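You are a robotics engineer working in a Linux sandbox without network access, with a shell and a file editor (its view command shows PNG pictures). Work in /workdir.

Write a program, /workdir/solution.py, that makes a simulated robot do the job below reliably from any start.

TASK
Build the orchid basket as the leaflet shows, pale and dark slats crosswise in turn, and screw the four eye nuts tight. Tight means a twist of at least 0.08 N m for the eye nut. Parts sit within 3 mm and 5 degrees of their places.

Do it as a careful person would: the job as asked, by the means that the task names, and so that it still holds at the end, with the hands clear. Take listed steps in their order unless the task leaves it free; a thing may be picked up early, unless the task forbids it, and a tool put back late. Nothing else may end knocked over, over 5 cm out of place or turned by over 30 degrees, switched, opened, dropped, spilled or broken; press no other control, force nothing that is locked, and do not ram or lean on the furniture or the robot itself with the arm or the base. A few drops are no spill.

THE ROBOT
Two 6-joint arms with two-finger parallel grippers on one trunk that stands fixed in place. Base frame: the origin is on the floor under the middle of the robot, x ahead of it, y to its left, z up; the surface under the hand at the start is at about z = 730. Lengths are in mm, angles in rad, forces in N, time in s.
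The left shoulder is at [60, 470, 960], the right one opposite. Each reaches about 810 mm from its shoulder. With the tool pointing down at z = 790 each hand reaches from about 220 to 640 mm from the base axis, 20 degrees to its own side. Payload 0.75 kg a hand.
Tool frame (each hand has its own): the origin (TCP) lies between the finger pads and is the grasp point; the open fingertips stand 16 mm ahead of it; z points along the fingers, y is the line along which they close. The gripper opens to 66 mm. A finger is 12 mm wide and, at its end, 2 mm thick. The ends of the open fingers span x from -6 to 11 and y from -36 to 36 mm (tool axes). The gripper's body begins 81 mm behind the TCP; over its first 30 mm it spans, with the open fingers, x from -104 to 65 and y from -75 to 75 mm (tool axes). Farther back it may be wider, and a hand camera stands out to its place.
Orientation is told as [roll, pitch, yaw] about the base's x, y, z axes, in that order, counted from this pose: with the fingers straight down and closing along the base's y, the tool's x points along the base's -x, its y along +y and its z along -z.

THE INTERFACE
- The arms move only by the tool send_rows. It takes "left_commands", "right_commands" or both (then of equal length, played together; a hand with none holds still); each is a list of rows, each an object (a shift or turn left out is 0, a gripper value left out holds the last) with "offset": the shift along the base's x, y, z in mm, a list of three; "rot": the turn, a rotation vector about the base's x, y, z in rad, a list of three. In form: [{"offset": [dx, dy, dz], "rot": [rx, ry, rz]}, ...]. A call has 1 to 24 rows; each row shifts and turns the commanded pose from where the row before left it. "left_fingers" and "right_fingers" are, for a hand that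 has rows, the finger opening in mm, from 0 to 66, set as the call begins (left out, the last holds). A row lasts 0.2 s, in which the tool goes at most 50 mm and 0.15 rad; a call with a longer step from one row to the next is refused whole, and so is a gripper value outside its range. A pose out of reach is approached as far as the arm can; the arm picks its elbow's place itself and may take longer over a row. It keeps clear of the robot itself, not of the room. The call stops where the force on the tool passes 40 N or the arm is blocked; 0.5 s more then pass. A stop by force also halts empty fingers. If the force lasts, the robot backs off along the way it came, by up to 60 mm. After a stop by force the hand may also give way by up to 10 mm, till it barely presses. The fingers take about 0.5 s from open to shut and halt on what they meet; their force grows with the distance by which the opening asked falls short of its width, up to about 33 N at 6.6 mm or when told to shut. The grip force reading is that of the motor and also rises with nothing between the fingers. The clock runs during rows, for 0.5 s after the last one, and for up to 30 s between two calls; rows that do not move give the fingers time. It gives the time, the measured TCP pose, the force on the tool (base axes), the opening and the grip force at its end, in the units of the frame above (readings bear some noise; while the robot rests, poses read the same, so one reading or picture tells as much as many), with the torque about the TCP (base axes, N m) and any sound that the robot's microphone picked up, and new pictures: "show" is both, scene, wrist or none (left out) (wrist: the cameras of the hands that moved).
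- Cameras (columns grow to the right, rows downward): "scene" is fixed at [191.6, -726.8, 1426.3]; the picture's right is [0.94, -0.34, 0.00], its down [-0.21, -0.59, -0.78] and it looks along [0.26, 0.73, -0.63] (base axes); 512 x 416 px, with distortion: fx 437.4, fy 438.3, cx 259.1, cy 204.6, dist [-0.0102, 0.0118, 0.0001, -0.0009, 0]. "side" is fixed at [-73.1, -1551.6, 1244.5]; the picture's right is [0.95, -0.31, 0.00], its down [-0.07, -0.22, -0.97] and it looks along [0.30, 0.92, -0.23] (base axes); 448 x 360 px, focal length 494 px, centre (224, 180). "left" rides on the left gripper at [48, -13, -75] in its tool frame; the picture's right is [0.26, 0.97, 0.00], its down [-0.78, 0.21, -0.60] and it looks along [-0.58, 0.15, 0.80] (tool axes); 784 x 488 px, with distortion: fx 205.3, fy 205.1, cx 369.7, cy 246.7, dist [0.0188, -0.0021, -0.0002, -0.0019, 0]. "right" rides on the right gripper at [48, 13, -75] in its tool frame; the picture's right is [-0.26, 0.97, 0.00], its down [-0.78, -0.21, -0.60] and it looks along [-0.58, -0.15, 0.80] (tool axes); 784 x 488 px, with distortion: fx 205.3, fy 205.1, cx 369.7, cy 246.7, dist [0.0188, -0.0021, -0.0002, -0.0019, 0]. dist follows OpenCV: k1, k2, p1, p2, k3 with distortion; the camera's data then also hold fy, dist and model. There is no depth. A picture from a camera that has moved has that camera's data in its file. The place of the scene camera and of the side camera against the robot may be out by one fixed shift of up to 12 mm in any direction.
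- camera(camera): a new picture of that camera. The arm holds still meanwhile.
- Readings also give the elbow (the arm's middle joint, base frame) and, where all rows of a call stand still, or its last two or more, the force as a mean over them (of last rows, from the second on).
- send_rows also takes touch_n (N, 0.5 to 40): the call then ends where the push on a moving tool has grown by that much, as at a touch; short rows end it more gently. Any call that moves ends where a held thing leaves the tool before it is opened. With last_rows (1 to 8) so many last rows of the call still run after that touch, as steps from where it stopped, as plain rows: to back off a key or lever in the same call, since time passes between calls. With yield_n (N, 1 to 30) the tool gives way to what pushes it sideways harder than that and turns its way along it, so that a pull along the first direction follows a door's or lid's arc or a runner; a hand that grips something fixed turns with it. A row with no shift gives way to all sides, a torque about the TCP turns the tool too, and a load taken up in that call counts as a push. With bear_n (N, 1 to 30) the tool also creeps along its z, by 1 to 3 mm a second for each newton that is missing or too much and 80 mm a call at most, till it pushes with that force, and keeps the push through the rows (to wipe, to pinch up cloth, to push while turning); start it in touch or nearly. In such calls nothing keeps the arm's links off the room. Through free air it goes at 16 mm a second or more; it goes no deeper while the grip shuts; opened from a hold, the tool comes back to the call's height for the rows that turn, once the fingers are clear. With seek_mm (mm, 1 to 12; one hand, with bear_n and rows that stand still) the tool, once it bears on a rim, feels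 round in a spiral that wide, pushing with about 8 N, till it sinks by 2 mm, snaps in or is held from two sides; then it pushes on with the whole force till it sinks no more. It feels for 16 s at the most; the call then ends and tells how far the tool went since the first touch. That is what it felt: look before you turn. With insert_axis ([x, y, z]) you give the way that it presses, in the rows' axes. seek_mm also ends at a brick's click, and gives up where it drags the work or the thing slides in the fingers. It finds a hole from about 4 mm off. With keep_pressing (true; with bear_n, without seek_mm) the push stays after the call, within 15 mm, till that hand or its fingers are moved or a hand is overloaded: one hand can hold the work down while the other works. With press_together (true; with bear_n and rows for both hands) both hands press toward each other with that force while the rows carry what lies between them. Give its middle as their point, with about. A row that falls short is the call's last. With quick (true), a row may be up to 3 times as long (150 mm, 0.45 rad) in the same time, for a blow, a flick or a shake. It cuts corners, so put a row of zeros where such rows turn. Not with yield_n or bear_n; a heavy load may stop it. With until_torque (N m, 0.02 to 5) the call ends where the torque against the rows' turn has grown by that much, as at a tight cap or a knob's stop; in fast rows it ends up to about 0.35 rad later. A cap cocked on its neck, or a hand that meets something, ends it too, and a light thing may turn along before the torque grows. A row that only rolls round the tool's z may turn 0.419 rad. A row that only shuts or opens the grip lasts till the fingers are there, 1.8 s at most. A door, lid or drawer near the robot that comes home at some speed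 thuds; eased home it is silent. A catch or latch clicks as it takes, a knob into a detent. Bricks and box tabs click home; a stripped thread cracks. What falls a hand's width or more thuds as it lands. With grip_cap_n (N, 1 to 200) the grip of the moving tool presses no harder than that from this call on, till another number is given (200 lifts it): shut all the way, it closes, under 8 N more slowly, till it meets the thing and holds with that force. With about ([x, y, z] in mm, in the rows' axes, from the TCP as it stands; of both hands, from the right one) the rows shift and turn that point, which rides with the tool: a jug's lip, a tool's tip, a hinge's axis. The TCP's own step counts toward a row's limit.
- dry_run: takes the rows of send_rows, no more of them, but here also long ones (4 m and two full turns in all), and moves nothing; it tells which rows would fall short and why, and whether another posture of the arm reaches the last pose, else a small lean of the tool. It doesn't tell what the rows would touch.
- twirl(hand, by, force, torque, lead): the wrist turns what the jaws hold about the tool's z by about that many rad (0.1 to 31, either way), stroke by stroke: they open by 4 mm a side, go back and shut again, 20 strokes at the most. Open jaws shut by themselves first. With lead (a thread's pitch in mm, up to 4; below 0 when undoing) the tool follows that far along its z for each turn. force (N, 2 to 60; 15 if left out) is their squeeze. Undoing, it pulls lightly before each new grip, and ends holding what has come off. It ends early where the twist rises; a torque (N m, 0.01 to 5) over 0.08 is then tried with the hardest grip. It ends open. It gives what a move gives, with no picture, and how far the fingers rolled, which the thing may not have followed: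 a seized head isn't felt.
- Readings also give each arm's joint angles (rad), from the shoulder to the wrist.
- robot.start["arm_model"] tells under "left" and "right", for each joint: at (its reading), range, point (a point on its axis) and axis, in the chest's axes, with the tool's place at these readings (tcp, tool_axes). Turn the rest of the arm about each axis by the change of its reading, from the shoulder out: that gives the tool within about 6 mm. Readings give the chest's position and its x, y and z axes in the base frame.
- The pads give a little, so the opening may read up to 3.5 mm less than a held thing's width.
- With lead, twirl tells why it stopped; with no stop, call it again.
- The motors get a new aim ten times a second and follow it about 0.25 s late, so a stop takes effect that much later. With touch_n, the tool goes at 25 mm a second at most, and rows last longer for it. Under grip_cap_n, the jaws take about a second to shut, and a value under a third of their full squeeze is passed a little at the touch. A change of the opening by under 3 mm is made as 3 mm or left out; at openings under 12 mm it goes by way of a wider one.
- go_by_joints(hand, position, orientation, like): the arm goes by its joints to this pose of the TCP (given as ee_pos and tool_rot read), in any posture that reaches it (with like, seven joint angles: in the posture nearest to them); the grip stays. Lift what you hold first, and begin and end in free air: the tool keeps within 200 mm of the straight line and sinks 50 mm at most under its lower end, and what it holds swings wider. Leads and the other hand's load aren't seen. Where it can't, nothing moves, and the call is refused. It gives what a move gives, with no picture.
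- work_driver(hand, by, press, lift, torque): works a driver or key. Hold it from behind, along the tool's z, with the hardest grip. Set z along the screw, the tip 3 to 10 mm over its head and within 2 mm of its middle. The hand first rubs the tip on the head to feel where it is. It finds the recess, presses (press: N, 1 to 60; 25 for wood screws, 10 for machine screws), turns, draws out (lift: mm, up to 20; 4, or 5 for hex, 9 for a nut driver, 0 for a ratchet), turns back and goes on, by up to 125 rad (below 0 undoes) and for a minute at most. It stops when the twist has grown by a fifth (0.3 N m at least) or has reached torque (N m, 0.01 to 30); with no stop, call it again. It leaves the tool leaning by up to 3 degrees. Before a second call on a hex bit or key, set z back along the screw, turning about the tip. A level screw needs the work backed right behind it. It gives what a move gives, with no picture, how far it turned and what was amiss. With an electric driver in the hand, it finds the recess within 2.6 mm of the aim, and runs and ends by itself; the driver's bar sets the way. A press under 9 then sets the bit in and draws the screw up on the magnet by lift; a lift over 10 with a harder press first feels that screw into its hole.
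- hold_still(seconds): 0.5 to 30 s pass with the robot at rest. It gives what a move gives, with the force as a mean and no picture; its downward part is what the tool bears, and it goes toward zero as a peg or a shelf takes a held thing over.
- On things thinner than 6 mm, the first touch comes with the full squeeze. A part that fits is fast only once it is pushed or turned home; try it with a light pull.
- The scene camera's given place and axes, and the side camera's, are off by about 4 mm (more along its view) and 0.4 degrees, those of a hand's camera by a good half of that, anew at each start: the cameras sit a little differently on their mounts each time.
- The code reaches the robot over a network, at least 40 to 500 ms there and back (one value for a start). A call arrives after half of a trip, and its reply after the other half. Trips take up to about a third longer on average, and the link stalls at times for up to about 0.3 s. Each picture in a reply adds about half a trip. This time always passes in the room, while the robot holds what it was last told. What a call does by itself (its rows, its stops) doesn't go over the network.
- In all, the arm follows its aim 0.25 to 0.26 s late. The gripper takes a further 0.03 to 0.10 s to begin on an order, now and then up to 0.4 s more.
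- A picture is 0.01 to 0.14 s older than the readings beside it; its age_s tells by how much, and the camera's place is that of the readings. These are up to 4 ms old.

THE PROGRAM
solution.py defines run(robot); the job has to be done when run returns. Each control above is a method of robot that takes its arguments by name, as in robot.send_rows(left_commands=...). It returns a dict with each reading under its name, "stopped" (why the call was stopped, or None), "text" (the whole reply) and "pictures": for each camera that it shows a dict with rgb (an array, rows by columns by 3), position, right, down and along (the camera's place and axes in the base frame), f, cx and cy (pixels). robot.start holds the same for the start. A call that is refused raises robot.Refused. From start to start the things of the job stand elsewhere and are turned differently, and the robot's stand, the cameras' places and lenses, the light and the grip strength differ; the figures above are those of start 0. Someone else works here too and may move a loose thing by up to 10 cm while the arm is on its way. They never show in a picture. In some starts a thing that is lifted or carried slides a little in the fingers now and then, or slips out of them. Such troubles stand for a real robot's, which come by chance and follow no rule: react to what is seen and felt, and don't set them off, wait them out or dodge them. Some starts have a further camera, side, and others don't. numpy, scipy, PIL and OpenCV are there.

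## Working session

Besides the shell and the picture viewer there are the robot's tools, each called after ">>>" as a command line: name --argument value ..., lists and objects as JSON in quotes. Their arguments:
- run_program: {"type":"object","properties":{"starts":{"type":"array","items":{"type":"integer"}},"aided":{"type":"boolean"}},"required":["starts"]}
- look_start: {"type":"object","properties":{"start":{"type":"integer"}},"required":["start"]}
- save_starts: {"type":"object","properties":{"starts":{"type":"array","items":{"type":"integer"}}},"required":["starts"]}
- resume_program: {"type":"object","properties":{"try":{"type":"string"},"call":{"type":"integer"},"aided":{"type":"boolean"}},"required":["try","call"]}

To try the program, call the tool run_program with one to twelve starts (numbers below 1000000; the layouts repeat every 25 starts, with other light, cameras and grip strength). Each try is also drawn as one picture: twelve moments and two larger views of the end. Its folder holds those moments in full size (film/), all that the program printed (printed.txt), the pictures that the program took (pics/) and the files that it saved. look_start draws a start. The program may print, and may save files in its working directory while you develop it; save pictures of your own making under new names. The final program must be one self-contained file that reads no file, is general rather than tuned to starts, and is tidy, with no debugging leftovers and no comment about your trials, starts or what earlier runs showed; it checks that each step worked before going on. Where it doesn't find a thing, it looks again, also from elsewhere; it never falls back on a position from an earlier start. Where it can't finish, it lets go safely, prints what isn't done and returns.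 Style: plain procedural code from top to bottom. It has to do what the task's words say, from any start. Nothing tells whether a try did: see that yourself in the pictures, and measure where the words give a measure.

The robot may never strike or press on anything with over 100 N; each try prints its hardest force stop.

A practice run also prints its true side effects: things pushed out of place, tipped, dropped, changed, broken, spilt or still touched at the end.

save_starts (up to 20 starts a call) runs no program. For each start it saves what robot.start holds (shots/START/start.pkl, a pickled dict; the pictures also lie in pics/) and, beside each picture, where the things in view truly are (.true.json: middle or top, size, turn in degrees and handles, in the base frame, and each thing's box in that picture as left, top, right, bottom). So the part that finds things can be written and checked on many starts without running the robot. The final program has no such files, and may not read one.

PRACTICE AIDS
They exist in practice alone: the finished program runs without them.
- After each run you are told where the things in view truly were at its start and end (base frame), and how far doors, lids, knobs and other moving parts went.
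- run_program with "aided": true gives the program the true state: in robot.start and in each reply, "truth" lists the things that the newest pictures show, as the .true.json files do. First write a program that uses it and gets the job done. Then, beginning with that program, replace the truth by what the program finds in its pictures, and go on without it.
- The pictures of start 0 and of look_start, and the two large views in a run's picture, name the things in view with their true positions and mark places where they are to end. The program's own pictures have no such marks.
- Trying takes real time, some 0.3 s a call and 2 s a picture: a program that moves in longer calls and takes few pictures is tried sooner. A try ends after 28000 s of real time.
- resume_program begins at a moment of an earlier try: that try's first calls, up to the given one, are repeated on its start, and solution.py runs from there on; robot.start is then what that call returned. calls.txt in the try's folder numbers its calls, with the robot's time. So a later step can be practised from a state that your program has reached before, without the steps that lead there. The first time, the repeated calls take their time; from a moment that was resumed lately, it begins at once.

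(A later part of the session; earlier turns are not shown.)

```bash
cd /workdir; cat src/p4_plan.py src/p5_act.py
```

```text
# ---------------------------------------------------------------- keeping clear

# Boxes are given by their lowest and highest corners, balls by their middle and radius.
BODY = np.array([[-29., -79, -129, 29, 79, -77], [-108, -26, -154, -16, 26, -81], [16, -32, -104, 71, 32, -64],
                 [-45, -45, -250, 45, 45, -125]])
FINGER = np.array([[-3., 0, 10, 9, 4.6, 16], [-4, 0, 4, 11, 6.2, 10], [-8, 0, -20, 20, 12.7, 4],
                   [-12, 0, -81, 22, 29, -20]])
EXTENT = {'pale': np.r_[-SLAT, SLAT], 'dark': np.r_[-SLAT, SLAT], 'base': np.array([-90., -80, 0, 90, 80, 14]),
          'nut': np.array([-13.4, -8.1, 0, 13.4, 8.1, 34.4])}
ROBOT_EDGE = np.array([[165., y, z, 12] for y in range(-600, 601, 20) for z in (770, 805, 842)]
                      + [[120, side * y, z, 45] for side in (-1, 1) for y in (420, 470, 520) for z in (890, 940)])
SLAT_BEADS = np.array([[x, 0, 1, 8] for x in np.linspace(-84, 84, 29)])
MARKS = {'pale': SLAT_BEADS[::2, :3], 'dark': SLAT_BEADS[::2, :3],
         'nut': [[0, 0, 3], [-8, 0, 21], [8, 0, 21], [0, 0, 29]]}
ROD_BEADS = np.array([[x, y, z, 2.5] for x, y, _ in RODS for z in np.arange(ROD_TOP - 2.5, 14, -8)])


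def placed(T, beads):
    return np.c_[apply(T, beads[:, :3]), beads[:, 3]]


def beads_of(thing):
    if thing.kind == 'base':
        return basket_beads(thing.pose, W.built)
    return placed(thing.pose, nut_beads()[::3] if thing.kind == 'nut' else SLAT_BEADS)


def basket_beads(pose, built):
    nuts = [placed(shift(*RODS[n][:2], ROD_TOP), np.array([[0., 0, z, 14] for z in (5, 21)])) for n in W.turns]
    return placed(pose, np.concatenate([ROD_BEADS] + nuts + [placed(b.pose, SLAT_BEADS) for b in BASE[:2] + built]))


def obstacles(*but):
    """Everything that a hand must miss, as balls (x, y, z, radius)."""
    parts = [t for t in W.things if not any(t is other for other in but)]
    if not any(other.kind == 'base' for other in but):
        parts.append(base_thing())
    return np.concatenate([beads_of(t) for t in parts] + [ROBOT_EDGE])


def corners(T, boxes):
    picks = np.array([[i, j, k] for i in (0, 3) for j in (1, 4) for k in (2, 5)])
    return apply(T, boxes[:, picks].reshape(-1, 3))


def overhang(thing):
    """How far a thing lies under the edge of the robot's stand."""
    return max(0, 186 - corners(thing.pose, EXTENT[thing.kind][None])[:, 0].min())


def gap_to(T, boxes, beads):
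    points = apply(inv(T), beads[:, :3])[:, None]
    outside = np.maximum(np.maximum(boxes[:, :3] - points, points - boxes[:, 3:]), 0)
    return (np.sqrt((outside ** 2).sum(2).min(1)) - beads[:, 3]).min(initial=99)


def is_covered(thing):
    """Tells whether another part rests on this one."""
    return any(gap_to(shift(z=12) @ thing.pose, EXTENT[thing.kind][None], beads_of(t)) < -3
               for t in W.things + [base_thing()]
               if is_propped(t) and t.pose[2, 3] > thing.pose[2, 3] - 6 * (t.kind == 'base'))


def is_clear(hand, T, width, beads, spare=0.):
    """Tells whether the hand can stand at T: in reach, off the mat, off these balls and within the workplace."""
    if not reachable(hand, T, spare):
        return False
    x, y, z = apply(inv(W.mat), corners(T, BODY)).T
    if z.min() < 2 or (x - 0.35 * z).max() > MAT[0] + 40 or np.maximum(y, -y - z).max() > MAT[1] + 125:
        return False
    finger = FINGER + np.array([0, 1, 0, 0, 1, 0]) * width / 2
    boxes = np.concatenate([BODY, finger, finger[:, [0, 4, 2, 3, 1, 5]] * [1, -1, 1, 1, -1, 1]])
    return gap_to(T, boxes, beads[norm(beads[:, :3] - T[:3, 3] + 80 * T[:3, 2]) < 210]) > 1.5 + spare / 2


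def can_work(hand, T, width, beads, spare=0.):
    """Tells whether the hand can come straight down to T."""
    return all(is_clear(hand, shift(z=z) @ T, width, beads, spare) for z in (0, 18, 45))


def raised(hand, T, z, upright=False):
    """The pose lifted to this height and drawn toward the shoulder as far as need be."""
    T = shift(z=max(0, z - T[2, 3])) @ T
    if upright:
        T[:3, :3] = Rotation.align_vectors([[0, 0, -1]], [T[:3, 2]])[0].as_matrix() @ T[:3, :3]
    inward = (SHOULDER[hand] - T[:3, 3]) * [1, 1, 0]
    steps = [shift(*inward / norm(inward) * step) @ T for step in range(0, 200, 10)]
    return next((step for step in steps if reachable(hand, step)), T)


def way_to(hand, start, end, width, beads, load=None):
    """Poses from start to end over all obstacles, as low as can be; load is a kind and its pose in the tool."""
    def passable(T, margin):
        gaps = np.array([T[:3, 3] - start[:3, 3], T[:3, 3] - end[:3, 3]])
        if any(is_near(T, other, 6, 0.15) for other in (start, end)):
            return True
        wider = beads + [0, 0, 0, min(margin, 0.4 * norm(gaps[:, :2]).min())]
        if not is_clear(hand, T, width, wider, -2):
            return False
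        return not load or (corners(T @ load[1], EXTENT[load[0]][None])[:, 2].min() > MAT_Z + 8
                            and gap_to(T @ load[1], EXTENT[load[0]][None], wider) > min(4, snug - 2))

    snug = load and min(gap_to(shift(z=z) @ T @ load[1], EXTENT[load[0]][None], beads)
                        for T in (start, end) for z in (0, 30, 60))
    heights = [max(start[2, 3], end[2, 3])] + [z for z in (850, 905, 935, 965) if z > max(start[2, 3], end[2, 3])]
    for margin, detour, z, upright in product((12, 6, 1), (False, True), heights, (False, True)):
        poses = [raised(hand, start, z), raised(hand, start, z, upright),
                 raised(hand, end, z, upright), raised(hand, end, z)]
        if detour:
            poses[2:2] = [raised(hand, shift(x=max(0, 370 - T[0, 3])) @ T, z) for T in poses[1:3]]
        poses = [T for T, before in zip(poses + [end], [start] + poses) if not np.allclose(T, before)]
        if all(passable(T, margin) for a, b in zip([start] + poses, poses) for T in between(hand, a, b, 14)):
            return poses or [end]
    return None


# ---------------------------------------------------------------- choosing grasps and places

SLAT_GRIP = shift(-27, 0, 11) @ DOWN
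COLLAR_GRIP = shift(z=18) @ DOWN
TURN_UP = ((-0.68, 0.93), (0.78, -0.8))
TIP_OVER = 0.92


def pinch(thing, point, yaw, lean, roll, size, width, lowest):
    """A grasp with the pads on this point of the thing and the lowest fingertip at this height.

    Its tool is where the hand comes to, its hold where the hand is once the pads have squared the thing."""
    T = rot(z=yaw) @ rot(x=roll) @ rot(y=-lean) @ DOWN
    pose = resting(thing)
    pad, point = np.array([3 + 3 * np.sin(lean), 0, 16]), apply(pose, point)
    tips = apply(T, [[x, y, 16] - pad for x in (-3, 9) for y in (-width / 2, width / 2)])
    pad[2] -= (point[2] + tips[:, 2].min() - lowest) / -T[2, 2]
    T[:3, 3] = point - T[:3, :3] @ pad
    square = shift(*point) @ rot(z=yaw) @ rot(x=-roll) @ rot(z=-yaw) @ shift(*-point) @ T
    return SimpleNamespace(tool=inv(pose) @ T, hold=inv(pose) @ square, size=size, width=width, lean=lean)


def grip_at(G, size, width):
    return SimpleNamespace(tool=G, hold=G, size=size, width=width, lean=0.)


def needs_turning(thing):
    """Tells whether a nut is yet to be stood up, or a slat to be tipped off its side."""
    return not standing(thing.pose) if thing.kind == 'nut' else on_side(thing.pose)


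def working_grasps(thing):
    """The grasps with which a thing can be fitted, or be turned the right way up."""
    flips = (0, np.pi)
    if thing.kind == 'nut' and needs_turning(thing):
        yaw = np.arctan2(thing.pose[1, 2], thing.pose[0, 2])
        return [pinch(thing, [0, 0, RING_CENTRE], yaw + turn + np.pi * (lean > 0), lean, 0, 26.8, 40, MAT_Z - 0.5)
                for turn in (0, -0.1, 0.1) for lean, _ in TURN_UP]
    if thing.kind == 'nut':
        return [grip_at(rot(z=flip + np.pi / 10) @ COLLAR_GRIP, 2 * COLLAR_RADIUS, 32) for flip in flips]
    if needs_turning(thing):
        return [pinch(thing, [-24 * np.cos(flip), 0, 0], yaw_of(thing.pose) + flip, 0, 0, 14, 26, MAT_Z + 9)
                for flip in flips]
    return [grip_at(rot(z=flip) @ shift(x=along) @ SLAT_GRIP, 16, width)
            for width, along, flip in product((30, 24), (0, -8, 6), flips)]


def carrying_grasps(thing):
    """All grasps by which a thing can be moved, the plainest first."""
    T, leans, flips = resting(thing), (0, -0.3, 0.3, -0.55, 0.55, -0.68, 0.78), (0, np.pi)
    if thing.kind == 'base':
        ways = [(abs(lean) + abs(turn),
                 (rod + [0, 0, ROD_TOP - 16], yaw_of(T) + np.arctan2(rod[0], -rod[1]) + turn + flip, lean, 0, 5, 24,
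                  MAT_Z + ROD_TOP - 30))
                for rod, turn, lean, flip in product(RODS, (0, -0.8, 0.8, 1.57), leans[:3], flips)]
    elif thing.kind != 'nut':
        size, rolls = 2 * SLAT[2 if on_side(T) else 1], (0, -0.15, 0.15, -0.3, 0.3, -0.48, 0.48)
        ways = [(abs(lean) + 2 * abs(roll) + abs(x) / 150 - width / 60,
                 ([x, 0, 0], yaw_of(T) + flip, lean, roll, size, width, MAT_Z + 2 - 6 * abs(roll)))
                for x, lean, roll, flip, width in product((0, -27, 27, -55, 55), leans, rolls, flips, (30, 23))]
    elif standing(T):
        ways = [(abs(lean) + turn, ([0, 0, RING_CENTRE], yaw_of(T) + turn + flip, lean, 0, size, size + 16, MAT_Z + 16))
                for (turn, size), lean, flip in product(((0, 5.8), (np.pi / 2, 26.8)), leans, flips)]
    else:
        yaw = np.arctan2(T[1, 2], T[0, 2])
        spans = [(np.pi / 2, 16.5, 34.4)] + [(turn, 21, 26.8) for turn in (0, -0.3, 0.3, -0.6, 0.6)]
        ways = [(abs(lean) + abs(turn) / 3 - room / 40,
                 ([0, 0, along], yaw + turn + flip, lean, 0, size, size + room, MAT_Z - 0.5))
                for (turn, along, size), lean, flip, room in product(spans, leans, flips, (14, 8))]
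    return [pinch(thing, *way) for _, way in sorted(ways, key=lambda way: way[0])]


def usable(hand, pose, grasps, beads, spare=0.):
    """Those of the grasps that the hand can come to, and that have not come to nothing twice."""
    return (grasp for grasp in grasps if can_work(hand, pose @ grasp.tool, grasp.width, beads, spare)
            and sum(h == hand and is_near(T, pose @ grasp.tool, 12, 0.4) for h, T in W.vain) < 2)


def room_from(site, kind, spots):
    """By how much a thing, given by spots along it, keeps off the room that the basket needs at this site."""
    spots = apply(inv(site), spots)[..., :2]
    return np.minimum(np.abs(spots).max(-1).min(-1) - SLAT[0] - (24 if kind == 'nut' else 14),
                      np.abs(spots.mean(-2)).max(-1) - 145)


def free_places(thing, beads, yaws):
    """Poses on the mat, with room around them and off the building site, the nearest first."""
    grid = np.meshgrid(np.arange(10 - MAT[0], MAT[0], 12), np.arange(10 - MAT[1], MAT[1], 12), yaws)
    in_line = (np.r_[apply(inv(W.mat), thing.pose[:3, 3])[:2], yaws[0]]
               + np.outer(np.arange(-80, 81, 4), [np.cos(yaws[0]), np.sin(yaws[0]), 0]))
    x, y, yaw = np.c_[np.reshape(grid, (3, -1)), in_line.T]
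    tilt = rot(z=-yaws[0]) @ inv(W.mat) @ resting(thing)
    tilt[:2, 3] = 0
    marks = apply(tilt, MARKS[thing.kind])
    c, s = np.cos(yaw)[:, None], np.sin(yaw)[:, None]
    spots = np.stack([x[:, None] + c * marks[:, 0] - s * marks[:, 1],
                      y[:, None] + s * marks[:, 0] + c * marks[:, 1]], -1)
    borne = spots if thing.kind == 'nut' else spots[:, 5:-5]
    good = (np.abs(borne) < MAT - (22 if thing.kind == 'nut' else 5)).all((1, 2))
    inland = (MAT - np.abs(spots)).min((1, 2))
    spots = apply(W.mat, np.dstack([spots, np.zeros(spots.shape[:2])]))
    off_site = room_from(W.site, thing.kind, spots)
    good &= (off_site > 8) & (room_from(W.base, thing.kind, spots) > 8)
    room = np.zeros(len(good))
    room[good] = cKDTree(beads[:, :2]).query(spots[good][..., :2])[0].min(1)
    merit = 15 * np.minimum(room, 34) + 3 * np.minimum(np.minimum(off_site + 24, inland), 80)
    order = np.argsort(norm(spots.mean(1) - thing.pose[:3, 3]) + 20 * np.abs(wrap(yaw - yaws[0])) - merit)
    return [W.mat @ lying(x[n], y[n], 0, yaw[n]) @ tilt for n in order if room[n] > 23]


def heading(thing):
    way = thing.pose[:, 2] if thing.kind == 'nut' and not standing(thing.pose) else thing.pose[:, 0]
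    return np.arctan2(way[1], way[0]) - yaw_of(W.mat)


def plan_move(thing, goals=('work', 'hand', 'any')):
    """A hand, a grasp and a new place: at best one from which the left hand can use the thing."""
    beads = obstacles(thing)
    rest = [t for t in W.things if thing.kind == 'nut' and t.kind != 'nut']
    later = np.concatenate([obstacles(thing, *rest, base_thing()), basket_beads(W.site, SEATS)])
    grasps = carrying_grasps(thing)
    holds = [(hand, grasp) for hand in HANDS if not is_covered(thing)
             for grasp in islice(usable(hand, thing.pose, grasps, beads), 10)]
    places = free_places(thing, beads, np.r_[heading(thing), np.arange(8) * np.pi / 4]) if holds else []
    for goal in goals:
        takers = HANDS[:1] if goal == 'work' else HANDS
        next_grasps = {'work': working_grasps(thing)[:2], 'hand': grasps[:2], 'any': grasps[:40]}[goal]
        for place in places:
            fitting = [(hand, grasp) for hand, grasp in holds if reachable(hand, place @ grasp.hold, 2)]
            if fitting and any(next(usable(hand, place, next_grasps, later, 5), None) for hand in takers):
                for hand, grasp in fitting:
                    if can_work(hand, place @ grasp.hold, grasp.width, beads, 2):
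                        print('plan', goal, thing.kind, thing.pose[:2, 3], place[:2, 3])  #D
                        return hand, grasp, place
    return None


def plan_standing(nut, grasp):
    """Where the left hand, leaning the other way, can set a nut that it holds so on its collar."""
    held, lean = inv(grasp.tool), dict(TURN_UP)[grasp.lean]
    beads, upright = obstacles(nut), SimpleNamespace(kind='nut', pose=shift(*nut.pose[:2, 3], MAT_Z))
    balls = placed(hand_pose(0, 0, 0, 0, lean) @ held, nut_beads())
    foot, drop = (hand_pose(0, 0, 0, 0, lean) @ held)[:2, 3], (balls[:, 2] - balls[:, 3]).min()
    for place in free_places(upright, beads, np.arange(12) * np.pi / 6):
        T = place @ hand_pose(*-foot, -drop, 0, lean)
        stood = place @ rot(z=np.pi / 2)
        if (reachable('left', T, 12) and can_work('left', T, 44, beads, 3)
                and next(usable('left', stood, working_grasps(upright), beads, 6), None)):
            return T, stood
    return None


def plan_tipping(slat, grasp):
    """Where the left hand, rolled over, can set a slat that it holds so on one edge, for it to fall on its face."""
    beads, lift = obstacles(slat), SLAT[1] * (np.cos(TIP_OVER) - 1) + SLAT[2] * np.sin(TIP_OVER) - 1
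    for place, side in product(free_places(slat, beads, np.r_[heading(slat), np.arange(8) * np.pi / 4]), (1, -1)):
        flat = SimpleNamespace(kind=slat.kind, pose=lying(*place[:2, 3], MAT_Z + SLAT[2], yaw_of(place)))
        T = shift(z=lift) @ place @ rot(x=side * TIP_OVER) @ grasp.hold
        if (reachable('left', T, 12) and can_work('left', T, grasp.width, beads, 4)
< truncated lines 278-451 >
...t, _ = fit_slat_near(view, guesses, thing.kind, others, spread, here)
    print('held', thing.kind, rel(inv(here) @ T, held.first), round(met, 2), F(held.hand))  #D
    if met < 0.45:
        raise Trouble('a part sits askew in the fingers')
    thing.pose, held.grip = T, inv(here) @ T


def pick(hand, thing, grasp):
    """Takes a thing up after a last look at it from close by; tells whether this grasp still suited it."""
    print('== pick', hand, thing.kind, thing.pose[:3, 3], 'lean', grasp.lean, grasp.tool[:3, 3])  #D
    W.vain.append((hand, thing.pose @ grasp.tool))
    park(HANDS[hand == 'left'])
    view = look(hand, *route(hand, HOVER @ thing.pose @ grasp.tool, grasp.width), fingers=grasp.width)
    for attempt in range(3):
        before = thing.pose @ grasp.tool
        sight(view, thing)
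        T = thing.pose @ grasp.tool
        check_surroundings(view, T)
        if norm(turn_of(inv(before) @ T)) > 0.5 or not can_work(hand, T, grasp.width, obstacles(thing), -2):
            print('REPLAN')  #D
            go(hand, shift(z=30) @ tool(hand), speed=20)
            return False
        if attempt and norm(T[:3, 3] - before[:3, 3]) < 2:
            break
        settle(hand, shift(z=20) @ T, 0.6 if grasp.size < 10 else 1)
        view = look(hand)
    step_to(hand, T)
    miss = apply(inv(tool(hand)), T[:3, 3])
    set_fingers(hand, 0)
    grip = shift(miss[0], 0, miss[2]) @ inv(grasp.hold)
    print('closed', miss, rel(tool(hand), T), F(hand))  #D
    if not is_gripping(hand, grasp.size):
        set_fingers(hand, grasp.width)
        raise Trouble('the fingers have missed a part')
    W.held = SimpleNamespace(hand=hand, thing=thing, grasp=grasp, grip=grip, first=grip, origin=thing.pose)
    W.vain.pop()
    outward = shift(x=overhang(thing)) @ T
    go(hand, *[shift(z=20) @ T, shift(z=20) @ outward] if overhang(thing) else [], HOVER @ outward, speed=25)
    return True


def put_back():
    """Lowers the held thing, however it has slid, till it bears on the mat where it came from or at a free place."""
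    held, hand, thing = W.held, W.held.hand, W.held.thing
    thing.pose = held.origin
    beads, places = obstacles(thing), [] if overhang(thing) or is_propped(thing) else [held.origin]
    if thing.kind != 'base':
        places += free_places(thing, beads, np.r_[heading(thing), np.arange(8) * np.pi / 4])
    place = next((place for place in places if can_work(hand, place @ held.grasp.hold, held.grasp.width, beads, -2)),
                 held.origin)
    go(hand, raised(hand, tool(hand), tool(hand)[2, 3] + 20), speed=10)
    T = place @ held.grasp.hold
    go(hand, *route(hand, HOVER @ T, or_high=True), speed=25)
    settle(hand, shift(z=40) @ T, 1.5)
    for height in range(36, -1, -4):
        step_to(hand, shift(z=height) @ T)
        print('feel', height, tool(hand)[2, 3] - T[2, 3] - height, F(hand)[0])  #D
        if tool(hand)[2, 3] - T[2, 3] > height + 5:
            break
    set_pose(thing, place)


def release(hand, width):
    """Opens the fingers, draws them from under a slat that leans on one, and lifts them; gives the view from there."""
    T, W.held = tool(hand), None
    set_fingers(hand, width)
    if abs(T[2, 1]) > 0.6:
        T = T @ shift(z=-25)
        go(hand, T, speed=10)
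    return look(hand, HOVER @ T, speed=25)


def set_down(T):
    """Lowers the held thing, with the hand over T, till it is on the mat however it has slid."""
    held = W.held
    if held.thing.kind == 'nut':
        beads = placed(T @ held.grip, nut_beads())
        T = shift(z=MAT_Z - (beads[:, 2] - beads[:, 3]).min()) @ T
    else:
        T = shift(z=(T @ inv(held.grasp.hold))[2, 3] - (T @ held.grip)[2, 3]) @ T
    settle(held.hand, shift(z=16) @ T, 1.5)
    step_to(held.hand, T)
    print('down', rel(tool(held.hand), T), F(held.hand))  #D


def put(T, place, width):
    """Carries the held thing till the hand is over T, and leaves it on the mat at this place."""
    hand, thing = W.held.hand, W.held.thing
    print('== put', place[:3, 3], round(yaw_of(place), 2))  #D
    view = look(hand, *route(hand, HOVER @ T), speed=20 if thing.kind == 'base' else 35)
    set_pose(thing, thing.pose)
    check_held(view)
    check_surroundings(view, place)
    set_down(T)
    set_pose(thing, place)
    sight(release(hand, width), thing)


def move_thing(thing, plan):
    hand, grasp, place = plan
    if pick(hand, thing, grasp):
        put(place @ grasp.hold, place, grasp.width)


# ---------------------------------------------------------------- fitting slats

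HOLES = np.array([[-HOLE, 0, -SLAT[2]], [HOLE, 0, -SLAT[2]]])


def seat_for(grasp):
    """The next slat's seat in the base's frame, turned so that the left hand can best bring it there."""
    seat, beads = SEATS[len(W.built)].pose, obstacles()
    height = max(0, ROD_TOP + 31 - seat[2, 3])
    fitting = [T for T in (seat, seat @ rot(z=np.pi))
               if all(is_clear('left', shift(z=z) @ W.base @ T @ grasp.tool, grasp.width, beads, 3)
                      for z in (height - 20, height + 20))
               and reachable('left', W.base @ T @ grasp.tool, 3)]
    if not fitting:
        raise Trouble('the basket is out of reach')
    return min(fitting, key=lambda T: abs(joints_for('left', W.base @ T @ grasp.tool)[5]))


def seat_gaps(views, seat):
    """How high the ends of a slat stand over this seat, and how well a slat fits there."""
    pose = W.base @ seat.pose
    T, met, _ = fit_blocks(views, pose, [block(seat.kind, shift())], basket() + loose_slats(),
                           np.array([0.5, 0.5, 4, 0.01, 0.04, 0.004]), NEAR, pose)
    gaps = apply(inv(pose) @ T, HOLES) - HOLES
    print('seated', gaps.ravel(), round(met, 2))  #D
    return gaps[:, 2], met


def fit_slat(slat, grasp):
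    """Threads the slat onto its pins or rods and lowers it into its seat."""
    seat = seat_for(grasp)
    if not pick('left', slat, grasp):
        return
    print('== slat', len(W.built))  #D
    held, tips = W.held, (PIN_TOP if len(W.built) < 2 else ROD_TOP) + SLAT[2] - seat[2, 3]

    def over(height):
        return W.base @ shift(z=height) @ seat @ shift(x=aside) @ inv(held.grip)

    def is_threaded():
        step_to('left', over(tips - 3))
        print('lag', tool('left')[2, 3] - over(tips - 3)[2, 3], F('left')[0])  #D
        if tool('left')[2, 3] - over(tips - 3)[2, 3] > 3:
            return False
        step_to('left', over(max(tips - 9, 0)))
        view = look('left')
        try:
            check_held(view)
            sight(view, base_thing())
        except Trouble:
            return False
        gaps = apply(inv(W.base @ seat) @ slat.pose, HOLES) - HOLES
        print('gaps', gaps[:, :2].ravel(), gaps[:, 2] - tips)  #D
        return gaps[:, 2].max() < max(tips - 4.5, 2.5) and np.abs(gaps[:, :2]).max() < 3

    for aside in (0, 1, -1, 0):
        beads, above = obstacles(slat), W.base @ shift(z=tips + 24) @ seat @ grasp.tool
        lookouts = (above @ shift(y=22), above @ shift(y=-40))
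        above = next((T for T in lookouts if is_clear('left', T, 20, beads, 12)), above)
        view = look('left', *route('left', above), speed=35)
        check_held(view)
        sight(view, base_thing())
        check_surroundings(view, W.base)
        slid = inv(grasp.tool) @ inv(held.grip)
        if abs(slid[2, 3]) > 7 or norm(turn_of(slid)) > 0.2:
            raise Trouble('a slat has slid in the fingers')
        settle('left', over(tips + 12), 1.5, apply(held.grip, HOLES))
        settle('left', over(tips + 4), 0.4, apply(held.grip, HOLES))
        if is_threaded():
            break
        print('MISS', len(W.built))  #D
        go('left', shift(z=33) @ tool('left'), speed=10)
    else:
        raise Trouble('a slat does not go on')
    W.held, W.things = None, [t for t in W.things if t is not slat]
    low = next((z for z in np.arange(1, tips - 9, 2) if is_clear('left', over(z), grasp.width, beads, 4)), None)
    if low is not None:
        go('left', over(low), speed=12)
        print('lowered', low, rel(tool('left'), over(low)), F('left'))  #D
    gaps, met = seat_gaps([release('left', grasp.width)], SEATS[len(W.built)])
    if met < 0.4 or gaps.max() > 6:
        raise Trouble('a slat is not in its seat')
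    W.built.append(SEATS[len(W.built)])


# ---------------------------------------------------------------- fitting nuts

FIRST_ROLL, LAST_ROLL, FORK, FREE_TURNING, TIGHT, PRESS = -2.6, 2.7, 10., 44.5, 0.24, 4.
LIFTED = np.array([3, 3, 3, 0.03, 0.03, 0.03])


def rod_top(rod):
    return apply(W.base, RODS[rod] + [0, 0, ROD_TOP])


def over_rod(rod, height, roll, point=(0, 0, 0)):
    """The hand upright, with its wrist at this roll and this point of the tool so high over the rod."""
    T = hand_pose(*rod_top(rod) + [0, 0, height + point[2]])
    T = T @ rot(z=roll - joints_for('left', T)[5])
    return shift(*rod_top(rod) + [0, 0, height] - apply(T, point)) @ T


def roll_to(roll, step, **options):
    """Rolls the left wrist to this angle; tells whether it went all the way."""
    angle = roll - read_joints('left')[5]
    count = int(abs(angle) / step) + 1
    if send('left', [W.command['left'] @ rot(z=angle * (k + 1) / count) for k in range(count)], **options):
        return True
    stay('left')
    return False


def has_caught(rod):
    """Tells by a light pull whether the thread has caught the held nut, so that the basket comes along."""
    def rod_in_tool():
        T = fit_blocks([look('left')], W.base, BASE + W.built, [], LIFTED)[0]
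        return apply(inv(tool('left')) @ T, RODS[rod] + [0, 0, ROD_TOP])

    before, T = rod_in_tool(), tool('left')
    go('left', shift(z=11) @ T, speed=5, rest=2)
    drift = rod_in_tool() - before
    print('pull', tool('left')[:3, 3] - T[:3, 3], drift, F('left'))  #D
    step_to('left', T)
    return drift[2] < 6.5


def start_nut(nut, grasp):
    """Sets a standing nut on a bare rod and gives it its first turn."""
    rod = max(set(range(4)) - set(W.turns), key=lambda n: norm(rod_top(n) - SHOULDER['left']))
    if not pick('left', nut, grasp):
        return
    print('== start nut', rod)  #D
    held = W.held

    def over(height):
        return over_rod(rod, height, FIRST_ROLL, held.grip[:3, 3] + [aside, 0, 0])

    for aside in (0, 1, -1, 0):
        view = look('left', *route('left', over(25) @ shift(x=-12)), speed=35)
        check_held(view)
        sight(view, base_thing())
        print('nut gap', nut.pose[:3, 3] - rod_top(rod), nut.pose[:3, 2], W.base[:3, 2])  #D
        if held.grip[2, 2] > -np.cos(0.12) or norm(held.grip[:3, 3] - held.first[:3, 3]) > 2.5:
            raise Trouble('a nut has slid in the fingers')
        settle('left', over(12), 1.5, [held.grip[:3, 3]])
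        settle('left', over(5), 0.4, [held.grip[:3, 3]])
        W.held = None  # A nut that may be on its rod must be let go, not carried off, if a step fails.
        step_to('left', over(-4))
        print('lag', tool('left')[2, 3] - over(-4)[2, 3], F('left')[0])  #D
        roll_to(LAST_ROLL, 0.25)
        print('rolled', tool('left')[2, 3] - over(-4)[2, 3], F('left'))  #D
        if has_caught(rod):
            break
        print('MISS nut')  #D
        go('left', shift(z=25) @ tool('left'), speed=10)
        W.held = held
    else:
        raise Trouble('a nut does not go on')
    W.things, W.turns[rod] = [t for t in W.things if t is not nut], read_joints('left')[5] - FIRST_ROLL
    set_fingers('left', 40)
    go('left', over_rod(rod, 67, LAST_ROLL), speed=20)


def sight_nut_on(view, rod):
    """The wrist's roll, near its present one, at which the fingers are in line with the ring of the nut on this rod."""
    sight(view, base_thing())
    T, met = find_nut_on([view], rod)
    print('nut on', rod, T[:3, 3] - rod_top(rod), T[:3, 2], round(yaw_of(T), 2), round(met, 2), 'turned', round(W.turns[rod], 1))  #D
    if met < 0.55 or norm((T[:3, 3] - rod_top(rod))[:2]) > 3.5:
        raise Trouble('a nut is not on its rod')
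    middle = np.clip(read_joints('left')[5], FIRST_ROLL - 0.25 + np.pi / 2, 0.5)
    return middle + wrap(joints_for('left', T @ COLLAR_GRIP)[5] - middle, np.pi)


def roll_back(roll):
    """Opens the fingers and rolls them back by half turns from this angle; gives the view from there."""
    set_fingers('left', 40)
    roll_to(FIRST_ROLL + (roll - FIRST_ROLL) % np.pi, 0.3)
    return look('left')


def straddle(rod, view, height):
    """Brings the open fingers down on both sides of the ring."""
    T = over_rod(rod, height, sight_nut_on(view, rod))
    gap = inv(T) @ tool('left')
    print('straddle', rel(tool('left'), T))  #D
    if norm(gap[:2, 3]) > 1.2 or abs(gap[2, 3]) > 2 or abs(yaw_of(gap)) > 0.15:
        settle('left', T, 0.7)
    return T


def run_down(rod, view):
    """Spins the nut down to near the slat, half a turn at a time, with the fingers as a loose fork around its ring."""
    while W.turns[rod] < FREE_TURNING - 0.3:
        straddle(rod, view, 29)
        first, play = read_joints('left')[5], (FORK - 2 * RING_WIRE) / 15
        set_fingers('left', FORK)
        free = roll_to(min(first + FREE_TURNING - W.turns[rod] + play, LAST_ROLL), 0.25, until_torque=0.12)
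        turned = max(0, read_joints('left')[5] - first - play)
        W.turns[rod] = W.turns[rod] + turned if free else FREE_TURNING
        print(' turn', round(W.turns[rod], 2), F('left'), free)  #D
        view = roll_back(read_joints('left')[5] - play)
    return view


def pull_tight(rod, view):
    """Turns the clamped nut in small steps; tells whether the twist has risen or the basket has begun to turn along."""
    T = straddle(rod, view, 27)
    set_fingers('left', 0)
    if not is_gripping('left', 2 * RING_WIRE):
        print(F('left'))  #D
        raise Trouble('the fingers have missed a nut')
    yaws, twists = [], [0]
    step_to('left', shift(z=-PRESS) @ T)
    while read_joints('left')[5] < LAST_ROLL:
        before = read_joints('left')[5]
        roll_to(before + 0.15, 0.2)
        W.turns[rod] += read_joints('left')[5] - before
        twists.append(W.reply['left_torque'][2])
        sight(look('left'), base_thing())
        yaws.append(yaw_of(W.base))
        print(' step', round(W.turns[rod], 2), F('left'), 'yaw', round(wrap(yaws[-1] - yaws[0]), 3))  #D
        if np.mean(twists[-2:]) > TIGHT or wrap(yaws[-2:][0] - yaws[-1]) > 0.03:
            return True
    return False


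def tighten(rod):
    """Screws the nut on this rod down till it is tight."""
    print('== tighten', rod)  #D
    park('right')
    view = run_down(rod, look('left', *route('left', over_rod(rod, 67, LAST_ROLL - np.pi), 40), fingers=40))
    while not pull_tight(rod, view):
        if W.turns[rod] > 2.5 * FREE_TURNING:
            raise Trouble('a nut does not come tight')
        view = roll_back(read_joints('left')[5])
    W.tight.append(rod)
    set_fingers('left', 40)
    sight_nut_on(look('left', over_rod(rod, 67, read_joints('left')[5]), speed=20), rod)
```

```bash
cd /workdir; sed -n 274,343p src/p4_plan.py; sed -n 1,112p src/p5_act.py
```

```text
    for place, side in product(free_places(slat, beads, np.r_[heading(slat), np.arange(8) * np.pi / 4]), (1, -1)):
        flat = SimpleNamespace(kind=slat.kind, pose=lying(*place[:2, 3], MAT_Z + SLAT[2], yaw_of(place)))
        T = shift(z=lift) @ place @ rot(x=side * TIP_OVER) @ grasp.hold
        if (reachable('left', T, 12) and can_work('left', T, grasp.width, beads, 4)
                and is_clear('left', T @ shift(z=-25), grasp.width, beads, 4)
                and next(usable('left', flat.pose, working_grasps(flat)[:2], beads, 6), None)):
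            return T, flat.pose
    return None


def in_the_way(site):
    """The loose things that must go before the basket can stand at this site."""
    return [t for t in W.things if room_from(site, t.kind, apply(t.pose, MARKS[t.kind])) < 0]


def is_workable(site, spare=0.):
    rods = apply(site, RODS)
    distances = norm(rods[:, :2] - SHOULDER['left'][:2])
    return (distances.max() < 560 - 3 * spare and distances.min() > 200 + 3 * spare and rods[:, 0].min() > 205 + spare
            and site[1, 3] > 130 + 5 * spare
            and (np.abs(apply(inv(W.mat), rods)[:, :2]) < MAT + 3 - spare).all())


def plan_any(things):
    """One of these things, and a plan to move it."""
    for goals in (['work'], ['hand', 'any']):
        for thing in things:
            plan = plan_move(thing, goals)
            if plan:
                return thing, plan
    return None


def plan_base_move():
    """The base as a thing, and a plan to carry it by one of its rods to the site."""
    base = base_thing()
    beads = obstacles(base)
    places = sorted((W.site @ rot(z=n * np.pi / 2) for n in range(4)), key=lambda T: norm(turn_of(inv(W.base) @ T)))
    return next(((base, ('left', grasp, place)) for grasp in usable('left', base.pose, carrying_grasps(base), beads, 2)
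                 for place in places if can_work('left', place @ grasp.tool, grasp.width, beads, 4)), None)


def can_clear_site():
    """Tries the clearing of the site out in thought."""
    real, W.things = W.things, [SimpleNamespace(kind=t.kind, pose=t.pose) for t in W.things]
    for _ in in_the_way(W.site):
        move = plan_any(in_the_way(W.site))
        if not move:
            break
        move[0].pose = move[1][2]
    cleared = not in_the_way(W.site) and plan_base_move()
    W.things = real
    return cleared


def choose_site():
    """Sets W.site to a place within the left hand's reach for which few things must be moved."""
    def cost(site):
        return (len(in_the_way(site)) + abs(norm(site[:2, 3] - SHOULDER['left'][:2]) - 380) / 150
                + site[0, 3] / 30 + max(0, 270 - site[1, 3]) / 50)

    sites = [W.mat @ shift(x, y) for x in np.arange(82 - MAT[0], MAT[0], 10) for y in np.arange(0, MAT[1], 11)]
    sites = sorted((site for site in sites if is_workable(site, 6)), key=cost)
    while sites:
        W.site = sites[0]
        print('site', W.site[:2, 3], len(in_the_way(W.site)))  #D
        if can_clear_site():
            return
        sites = [site for site in sites if norm(site[:2, 3] - W.site[:2, 3]) > 20]
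    raise Trouble('the mat has no room for the basket')


# ---------------------------------------------------------------- picking and placing

HOVER = shift(z=50)
PARKED = (270, 440, 980, 0.0, 0.0)
IN_HAND = {'pale': np.array([3, 0.7, 3, 0.004, 0.05, 0.006]), 'dark': np.array([3, 0.7, 3, 0.004, 0.05, 0.006]),
           'base': np.array([5, 5, 5, 0.05, 0.05, 0.05]), 'nut': np.array([2, 0.7, 0.04, 0.03, 0.15, 0.1])}
NEAR_MAT = np.array([20, 20, 0.4, 0.001, 0.001, 0.2])
STACKED = np.array([0, 0, 3, 0.01, 0.01, 0])
PROPPED = np.array([20, 20, 1, 0.015, 0.015, 0.2])


def mirrored(hand, x, y, z, yaw, lean):
    side = 1 if hand == 'left' else -1
    return hand_pose(x, side * y, z, side * yaw, lean)


def route(hand, end, fingers=None, or_high=False):
    """A clear way from where the hand is; failing that, if allowed, one high over everything."""
    held, width, here = W.held, fingers or W.reply[hand + '_grip_width'] + 3, tool(hand)
    way = None
    if W.base is not None:
        beads = obstacles(held.thing) if held else obstacles()
        way = way_to(hand, here, end, width, beads, held and (held.thing.kind, held.grip))
    if not way: print('no way', or_high, here[:3, 3], end[:3, 3])  #D
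    if not way and not or_high:
        raise Trouble('there is no clear way')
    return way or [raised(hand, here, 950), raised(hand, end, 950), end]


def park(hand):
    if norm(tool(hand)[:3, 3] - mirrored(hand, *PARKED)[:3, 3]) > 25:
        go(hand, *route(hand, mirrored(hand, *PARKED), or_high=True))


def scenery(but):
    """The blocks that may hide this thing."""
    return loose_slats(but) + loose_nuts(but) + (basket() if but.kind != 'base' else [])


def sight(view, thing):
    """Corrects the pose of a thing that lies about."""
    others = scenery(thing)
    start, spread = (thing.pose, PROPPED) if is_propped(thing) else (resting(thing), NEAR_MAT)
    if thing.kind == 'nut':
        T, met = find_nut([view], *apply(start, [0, 0, 18])[:2], others)
        T = min((T, T @ rot(z=np.pi)), key=lambda T: norm(turn_of(inv(start) @ T)))
    elif thing.kind == 'base':
        spread = np.maximum(spread, STACKED * (len(W.built) / len(SEATS)) ** 2)
        T, met, _ = fit_blocks([view], start, BASE + W.built, others, spread)
        if met < 0.58 or norm(T[:2, 3] - start[:2, 3]) > 4:
            print('wide', round(met, 2), rel(T, start))  #D
            T, met, _ = fit_basket_around([view], start, tool(view.hand)[:3, 3], others, spread)
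    else:
        offsets = [(x, 0) for x in (0, -5, 5, -10, 10, -15, 15)] + list(product((0, -6, 6), (-6, 6)))
        guesses = [start] if on_side(start) else [start @ shift(*offset) for offset in offsets]
        T, met, holes = fit_slat_near(view, guesses, thing.kind, others, spread)
        met = met + 0.2 * (holes > 0.85) if holes > 0.3 or on_side(start) else 0
    print('sight', thing.kind, T[:3, 3], rel(T, thing.pose), round(met, 2))  #D
    if met < (0.45 if thing.kind == 'base' else 0.55):
        raise Trouble('a part is not where it was')
    set_pose(thing, T)


def set_pose(thing, T):
    thing.pose = T
    if thing.kind == 'base':
        W.base = T


def check_surroundings(view, T):
    """Makes sure that nothing unknown lies on the mat near T."""
    points = T[:3, 3] * [1, 1, 0] + np.moveaxis(np.mgrid[-120:121:2, -120:121:2, :1][..., 0], 0, -1) + [0, 0, MAT_Z + 7]
    pixels, eye = project(view, points), view.pose[:3, 3]
    strange = ((sample(sum(share_of(view, kind) for kind in ('pale', 'dark', 'nut')), pixels) > 0.7)
               & (sample(view.free, pixels) > 0.99) & (slant(view, points) < 1.4)
               & (np.abs(apply(inv(W.mat), points))[..., :2] < MAT - 18).all(-1))
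    rods = [block('rod', shift(*rod[:2], ROD_TOP / 2), np.array([1, 1, ROD_TOP / 2])) for rod in RODS]
    nuts = [block('nut', shift(*RODS[n][:2], ROD_TOP + 10), NUT[[0, 0, 2]]) for n in W.turns]
    known = swollen(basket() + loose_slats() + loose_nuts() + moved(W.base, rods + nuts), 5)
    strange[strange] = cast_rays(eye, points[strange] - eye, known)[0] == 'none'
    area = 4 * cv2.erode(strange.astype(np.uint8), np.ones((2, 2), np.uint8)).sum()
    if area: print('strange', area)  #D
    if area > 120 and W.setbacks < 2:
        raise Trouble('something has been moved')


def is_gripping(hand, size):
    return size - 4.5 < W.reply[hand + '_grip_width'] < size + 2.5


def check_held(view):
    """Finds how the thing now sits in the fingers."""
    held, thing = W.held, W.held.thing
    if not is_gripping(held.hand, held.grasp.size):
        print(F(held.hand))  #D
        raise Trouble('a part has slipped out')
    here = tool(held.hand)
    T, spread, others = here @ held.first, IN_HAND[thing.kind], scenery(thing)
    if thing.kind == 'nut':
        T, met = fit_nut([nut_patch(view, T, [])], T, spread, axes=here)
    elif thing.kind == 'base':
        T, met, _ = fit_blocks([view], T, BASE, others, spread, FAR[1:])
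    else:
        slides = [] if on_side(held.origin) else product((0, -4), (0, -4, 4, -8, 8, -12, 12))
        guesses = [here @ held.grip] + [T @ shift(x, 0, z) for z, x in slides]
        T, met, _ = fit_slat_near(view, guesses, thing.kind, others, spread, here)
    print('held', thing.kind, rel(inv(here) @ T, held.first), round(met, 2), F(held.hand))  #D
    if met < 0.45:
        raise Trouble('a part sits askew in the fingers')
    thing.pose, held.grip = T, inv(here) @ T
```

```bash
cd /workdir; cat src/p6_job.py; cat src/p0_debug.py; cat dev/build.py dev/cont.py dev/pre.py
```

```text
# ---------------------------------------------------------------- the job

SURVEY = np.array([[300, 110, 990, 0.1, -0.1], [400, 60, 960, -0.9, 0.15], [480, 170, 960, -0.3, 0.3],
                   [400, 260, 970, -1.7, 0.1], [420, 330, 920, 1.3, -0.3], [490, 400, 930, 0.2, 0.25],
                   [330, 420, 960, 0, 0]])
SURVEY_SHIFTS = np.array([[0, 0, 0, 0, 0], [-15, 40, 15, 0.3, 0], [15, -25, 10, -0.3, 0]])


def begin(robot):
    W.robot, W.reply = robot, robot.start
    W.calls = W.shots = 0  #D
    W.errors = {hand: np.zeros(15) for hand in HANDS}
    W.mat_colours = {hand: [] for hand in HANDS}
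    W.command = {hand: read_pose(hand) for hand in HANDS}
    W.lag = {hand: np.zeros(6) for hand in HANDS}
    W.trim = {hand: np.zeros(6) for hand in HANDS}
    W.built, W.turns, W.tight, W.things, W.vain = [], {}, [], [], []
    W.held = W.mat = W.base = W.site = None
    W.calibrated, W.setbacks, W.best = False, 0, 0


def survey():
    """Pictures of the whole mat by both hands; after repeated setbacks they are taken from elsewhere."""
    views, places = [], SURVEY + SURVEY_SHIFTS[W.setbacks // 2 % len(SURVEY_SHIFTS)]
    for hand in HANDS:
        park(hand)
    for hand in HANDS[::-1]:
        views += [look(hand, mirrored(hand, *place), fingers=66) for place in places]
        go(hand, mirrored(hand, *PARKED))
    return views


def is_sited():
    return bool(W.built) or is_workable(W.base) and not is_propped(base_thing())


def take_stock():
    """Looks the whole mat over and finds how far the basket has got and where all loose parts are."""
    views = survey()
    if not W.calibrated:
        former = W.errors
        if calibrate(views) > 0.8:
            W.errors = former
            raise Trouble('the cameras do not agree')
        find_mat(views)
        W.calibrated = True
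    W.things = []
    find_basket(views)
    if len(W.built) < len(SEATS):
        seat = SEATS[len(W.built)]
        gaps, met = seat_gaps(nearest_views(views, W.base @ seat.pose), seat)
        if met > 0.5 and np.abs(gaps).max() < 5:
            W.built.append(seat)
    else:
        for rod in set(range(4)) - set(W.tight):
            met = find_nut_on(views, rod)[1]
            print('rod', rod, met)  #D
            if met > 0.45:
                W.turns.setdefault(rod, FREE_TURNING)
            else:
                W.turns.pop(rod, None)
    find_slats(views)
    find_nuts(views)
    if not is_sited():
        choose_site()


def bring_or_use(kind, use):
    """Uses a thing of this kind if the left hand can take it as it lies, else moves one to where it can."""
    things = sorted((t for t in W.things if t.kind == kind), key=lambda t: (needs_turning(t), t.pose[1, 3]))
    if not things:
        raise Trouble('a part is missing')
    if kind != 'nut' and W.setbacks < 4:
        things = [t for t in things if not needs_turning(t)] or things
    things = things[W.setbacks // 2 % len(things):] + things[:W.setbacks // 2 % len(things)]
    for thing in (t for t in things if not is_propped(t) and not is_covered(t)):
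        grasps = islice(usable('left', thing.pose, working_grasps(thing), obstacles(thing), 2), 2)
        for grasp in sorted(grasps, key=lambda grasp: abs(joints_for('left', thing.pose @ grasp.tool)[5])):
            if not needs_turning(thing):
                return use(thing, grasp)
            plan = (plan_standing if kind == 'nut' else plan_tipping)(thing, grasp)
            if plan:
                return pick('left', thing, grasp) and put(*plan, 44 if kind == 'nut' else 20)
    move = plan_any(things[::-1])
    if not move:
        raise Trouble('no part of the kind needed can be taken')
    move_thing(*move)


def clear_site():
    things, propped = in_the_way(W.site), is_propped(base_thing())
    move = plan_any(things) if things else plan_base_move()
    if not move:
        raise Trouble('the site cannot be cleared')
    move_thing(*move)
    if propped and not things:
        take_stock()


def next_step():
    """Does the most urgent thing: frees heaped parts, clears the site, moves the base, fits a slat or a nut."""
    if is_sited():
        W.site = W.base
    freeing = plan_any([t for t in W.things if is_propped(t)])
    clearing = not freeing and is_sited() and plan_any(in_the_way(W.base))
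    if freeing:
        move_thing(*freeing)
        take_stock()
    elif clearing:
        move_thing(*clearing)
    elif not is_sited():
        clear_site()
    elif len(W.built) < len(SEATS):
        bring_or_use(SEATS[len(W.built)].kind, fit_slat)
    elif len(W.turns) > len(W.tight):
        tighten(min(set(W.turns) - set(W.tight)))
    else:
        bring_or_use('nut', start_nut)


def withdraw():
    """Puts back what a hand still holds, and parks both hands."""
    for hand in HANDS:
        stay(hand)
        W.trim[hand] = np.zeros(6)
        width = W.reply[hand + '_grip_width']
        if W.held and W.held.hand == hand:
            try:
                if width > 2.5:
                    put_back()
            finally:
                width, W.held = W.held.grasp.width, None
        if tool(hand)[2, 3] < 930:
            set_fingers(hand, max(width, 24))
            go(hand, shift(z=40) @ tool(hand), speed=15)
        if read_joints(hand)[4] < 0:
            hop(hand, joints_for(hand, mirrored(hand, *PARKED)))


def progress():
    return len(W.built) + len(W.turns) + len(W.tight)


def work_on():
    """Starts afresh from what is to be seen, and goes on till the job is done or a step fails."""
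    withdraw()
    take_stock()
    idle = 0
    while len(W.tight) < len(RODS):
        next_step()
        idle += 1
        if progress() > W.best:
            W.best, W.setbacks, W.vain, idle = progress(), 0, [], 0
        if idle > 12:
            raise Trouble('the parts cannot be brought within reach')


def clear_hands():
    """Lets go and parks both hands; tells whether that worked."""
    for _ in range(3):
        try:
            withdraw()
            for hand in HANDS:
                park(hand)
            return True
        except (Trouble, W.robot.Refused):
            continue
    return False


def run(robot):
    """Works on, taking stock anew after each setback, till the job is done or setbacks follow one another in vain."""
    begin(robot)
    reason = None
    while len(W.tight) < len(RODS) and W.setbacks < 12:
        try:
            work_on()
        except (Trouble, robot.Refused, ValueError, IndexError, cv2.error) as trouble:
            W.setbacks, reason = W.setbacks + 1, trouble
            print('TROUBLE', trouble, W.calls, '' if isinstance(trouble, Trouble) else __import__('traceback').format_exc())  #D
            if W.setbacks % 6 == 0:
                W.vain, W.calibrated = [], False
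    if not clear_hands():
        print('Not done: the hands could not be parked.')
    if len(W.tight) < len(RODS):
        print(f'Not done: {len(W.built)} of {len(SEATS)} slats in place, '
              f'{len(W.tight)} of {len(RODS)} eye nuts tight. Last trouble: {reason}.')
    else:
        print('Done: the basket is built and its four eye nuts are tight.')
import pickle as _pk, time as _time, builtins as _bi
_log = []


def print(*a, **k):
    if not hasattr(W, 'robot'):
        return None if getattr(W, 'quiet', 0) else _bi.print(*a, **k)
    if not _log:
        _log.append(open('log.txt', 'w'))
    _bi.print(*a, file=_log[0], flush=True)
    if isinstance(a[0], str) and a[0].startswith(('Not done', 'Done')):
        _bi.print(*a)


def keep(hand, tag=''):
    W.shots += 1
    picture = dict(W.reply['pictures'][hand])
    picture['rgb'] = cv2.imencode('.png', np.ascontiguousarray(picture['rgb']))[1]
    _pk.dump(dict(h=hand, pic=picture, st={k: v for k, v in W.reply.items() if k not in ('pictures', 'text')},
                  errors=W.errors, call=W.calls, state={k: v for k, v in vars(W).items() if k not in ('robot', 'reply', 'errors', 'quiet', 'cloud')}), open('v%03d.pkl' % W.shots, 'wb'))
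    print('[v%03d call %d t=%.0f cpu=%.0f]' % (W.shots, W.calls, W.reply['time_s'], _time.process_time()))


def F(h):
    return np.array(W.reply[h + '_force']), np.array(W.reply[h + '_torque']), W.reply[h + '_grip_width'], W.reply[h + '_finger_force']


def rel(A, B):
    D = inv(B) @ A
    return np.r_[D[:3, 3], turn_of(D) * 1000]
import glob,sys,re
extra=[a for a in sys.argv[1:] if a!='final']
fs=sorted(glob.glob('/workdir/src/p[1-9]*.py'))
s=''.join(open(f).read() for f in fs)
if 'final' in sys.argv:
    s=''.join(l for l in s.splitlines(True) if not l.rstrip().endswith('#D'))
else:
    s+='\n\n'+open('/workdir/src/p0_debug.py').read()+'\nnp.set_printoptions(precision=2, suppress=True, linewidth=200)\n'
for f in extra: s+='\n\n'+open(f).read()
compile(s,'solution.py','exec')
open('/workdir/solution.py','w').write(s)
print(len(s.splitlines()),'lines')
class Enough(Exception): pass
_next_step, _run = next_step, run
def begin(robot):
    preload(robot)
    W.setbacks, W.goal, W.vain, W.best = 0, progress() + MORE, [], 0
    W.command = {hand: read_pose(hand) for hand in HANDS}
def next_step():
    if progress() >= W.goal: raise Enough()
    _next_step()
def run(robot):
    try: _run(robot)
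    except Enough: print('Done enough')
# python3 dev/pre.py RUN N > file : a literal state for resumed experiments
import pickle,sys
d=pickle.load(open('/workdir/runs/%s/v%03d.pkl'%(sys.argv[1],int(sys.argv[2])),'rb'))
s=dict(d['state']); s['errors']=d['errors']
print('def preload(robot):\n    import pickle\n    vars(W).update(pickle.loads(%r))\n    W.robot, W.reply = robot, robot.start\n'%pickle.dumps(s))
print('call',d['call'],file=sys.stderr)
```

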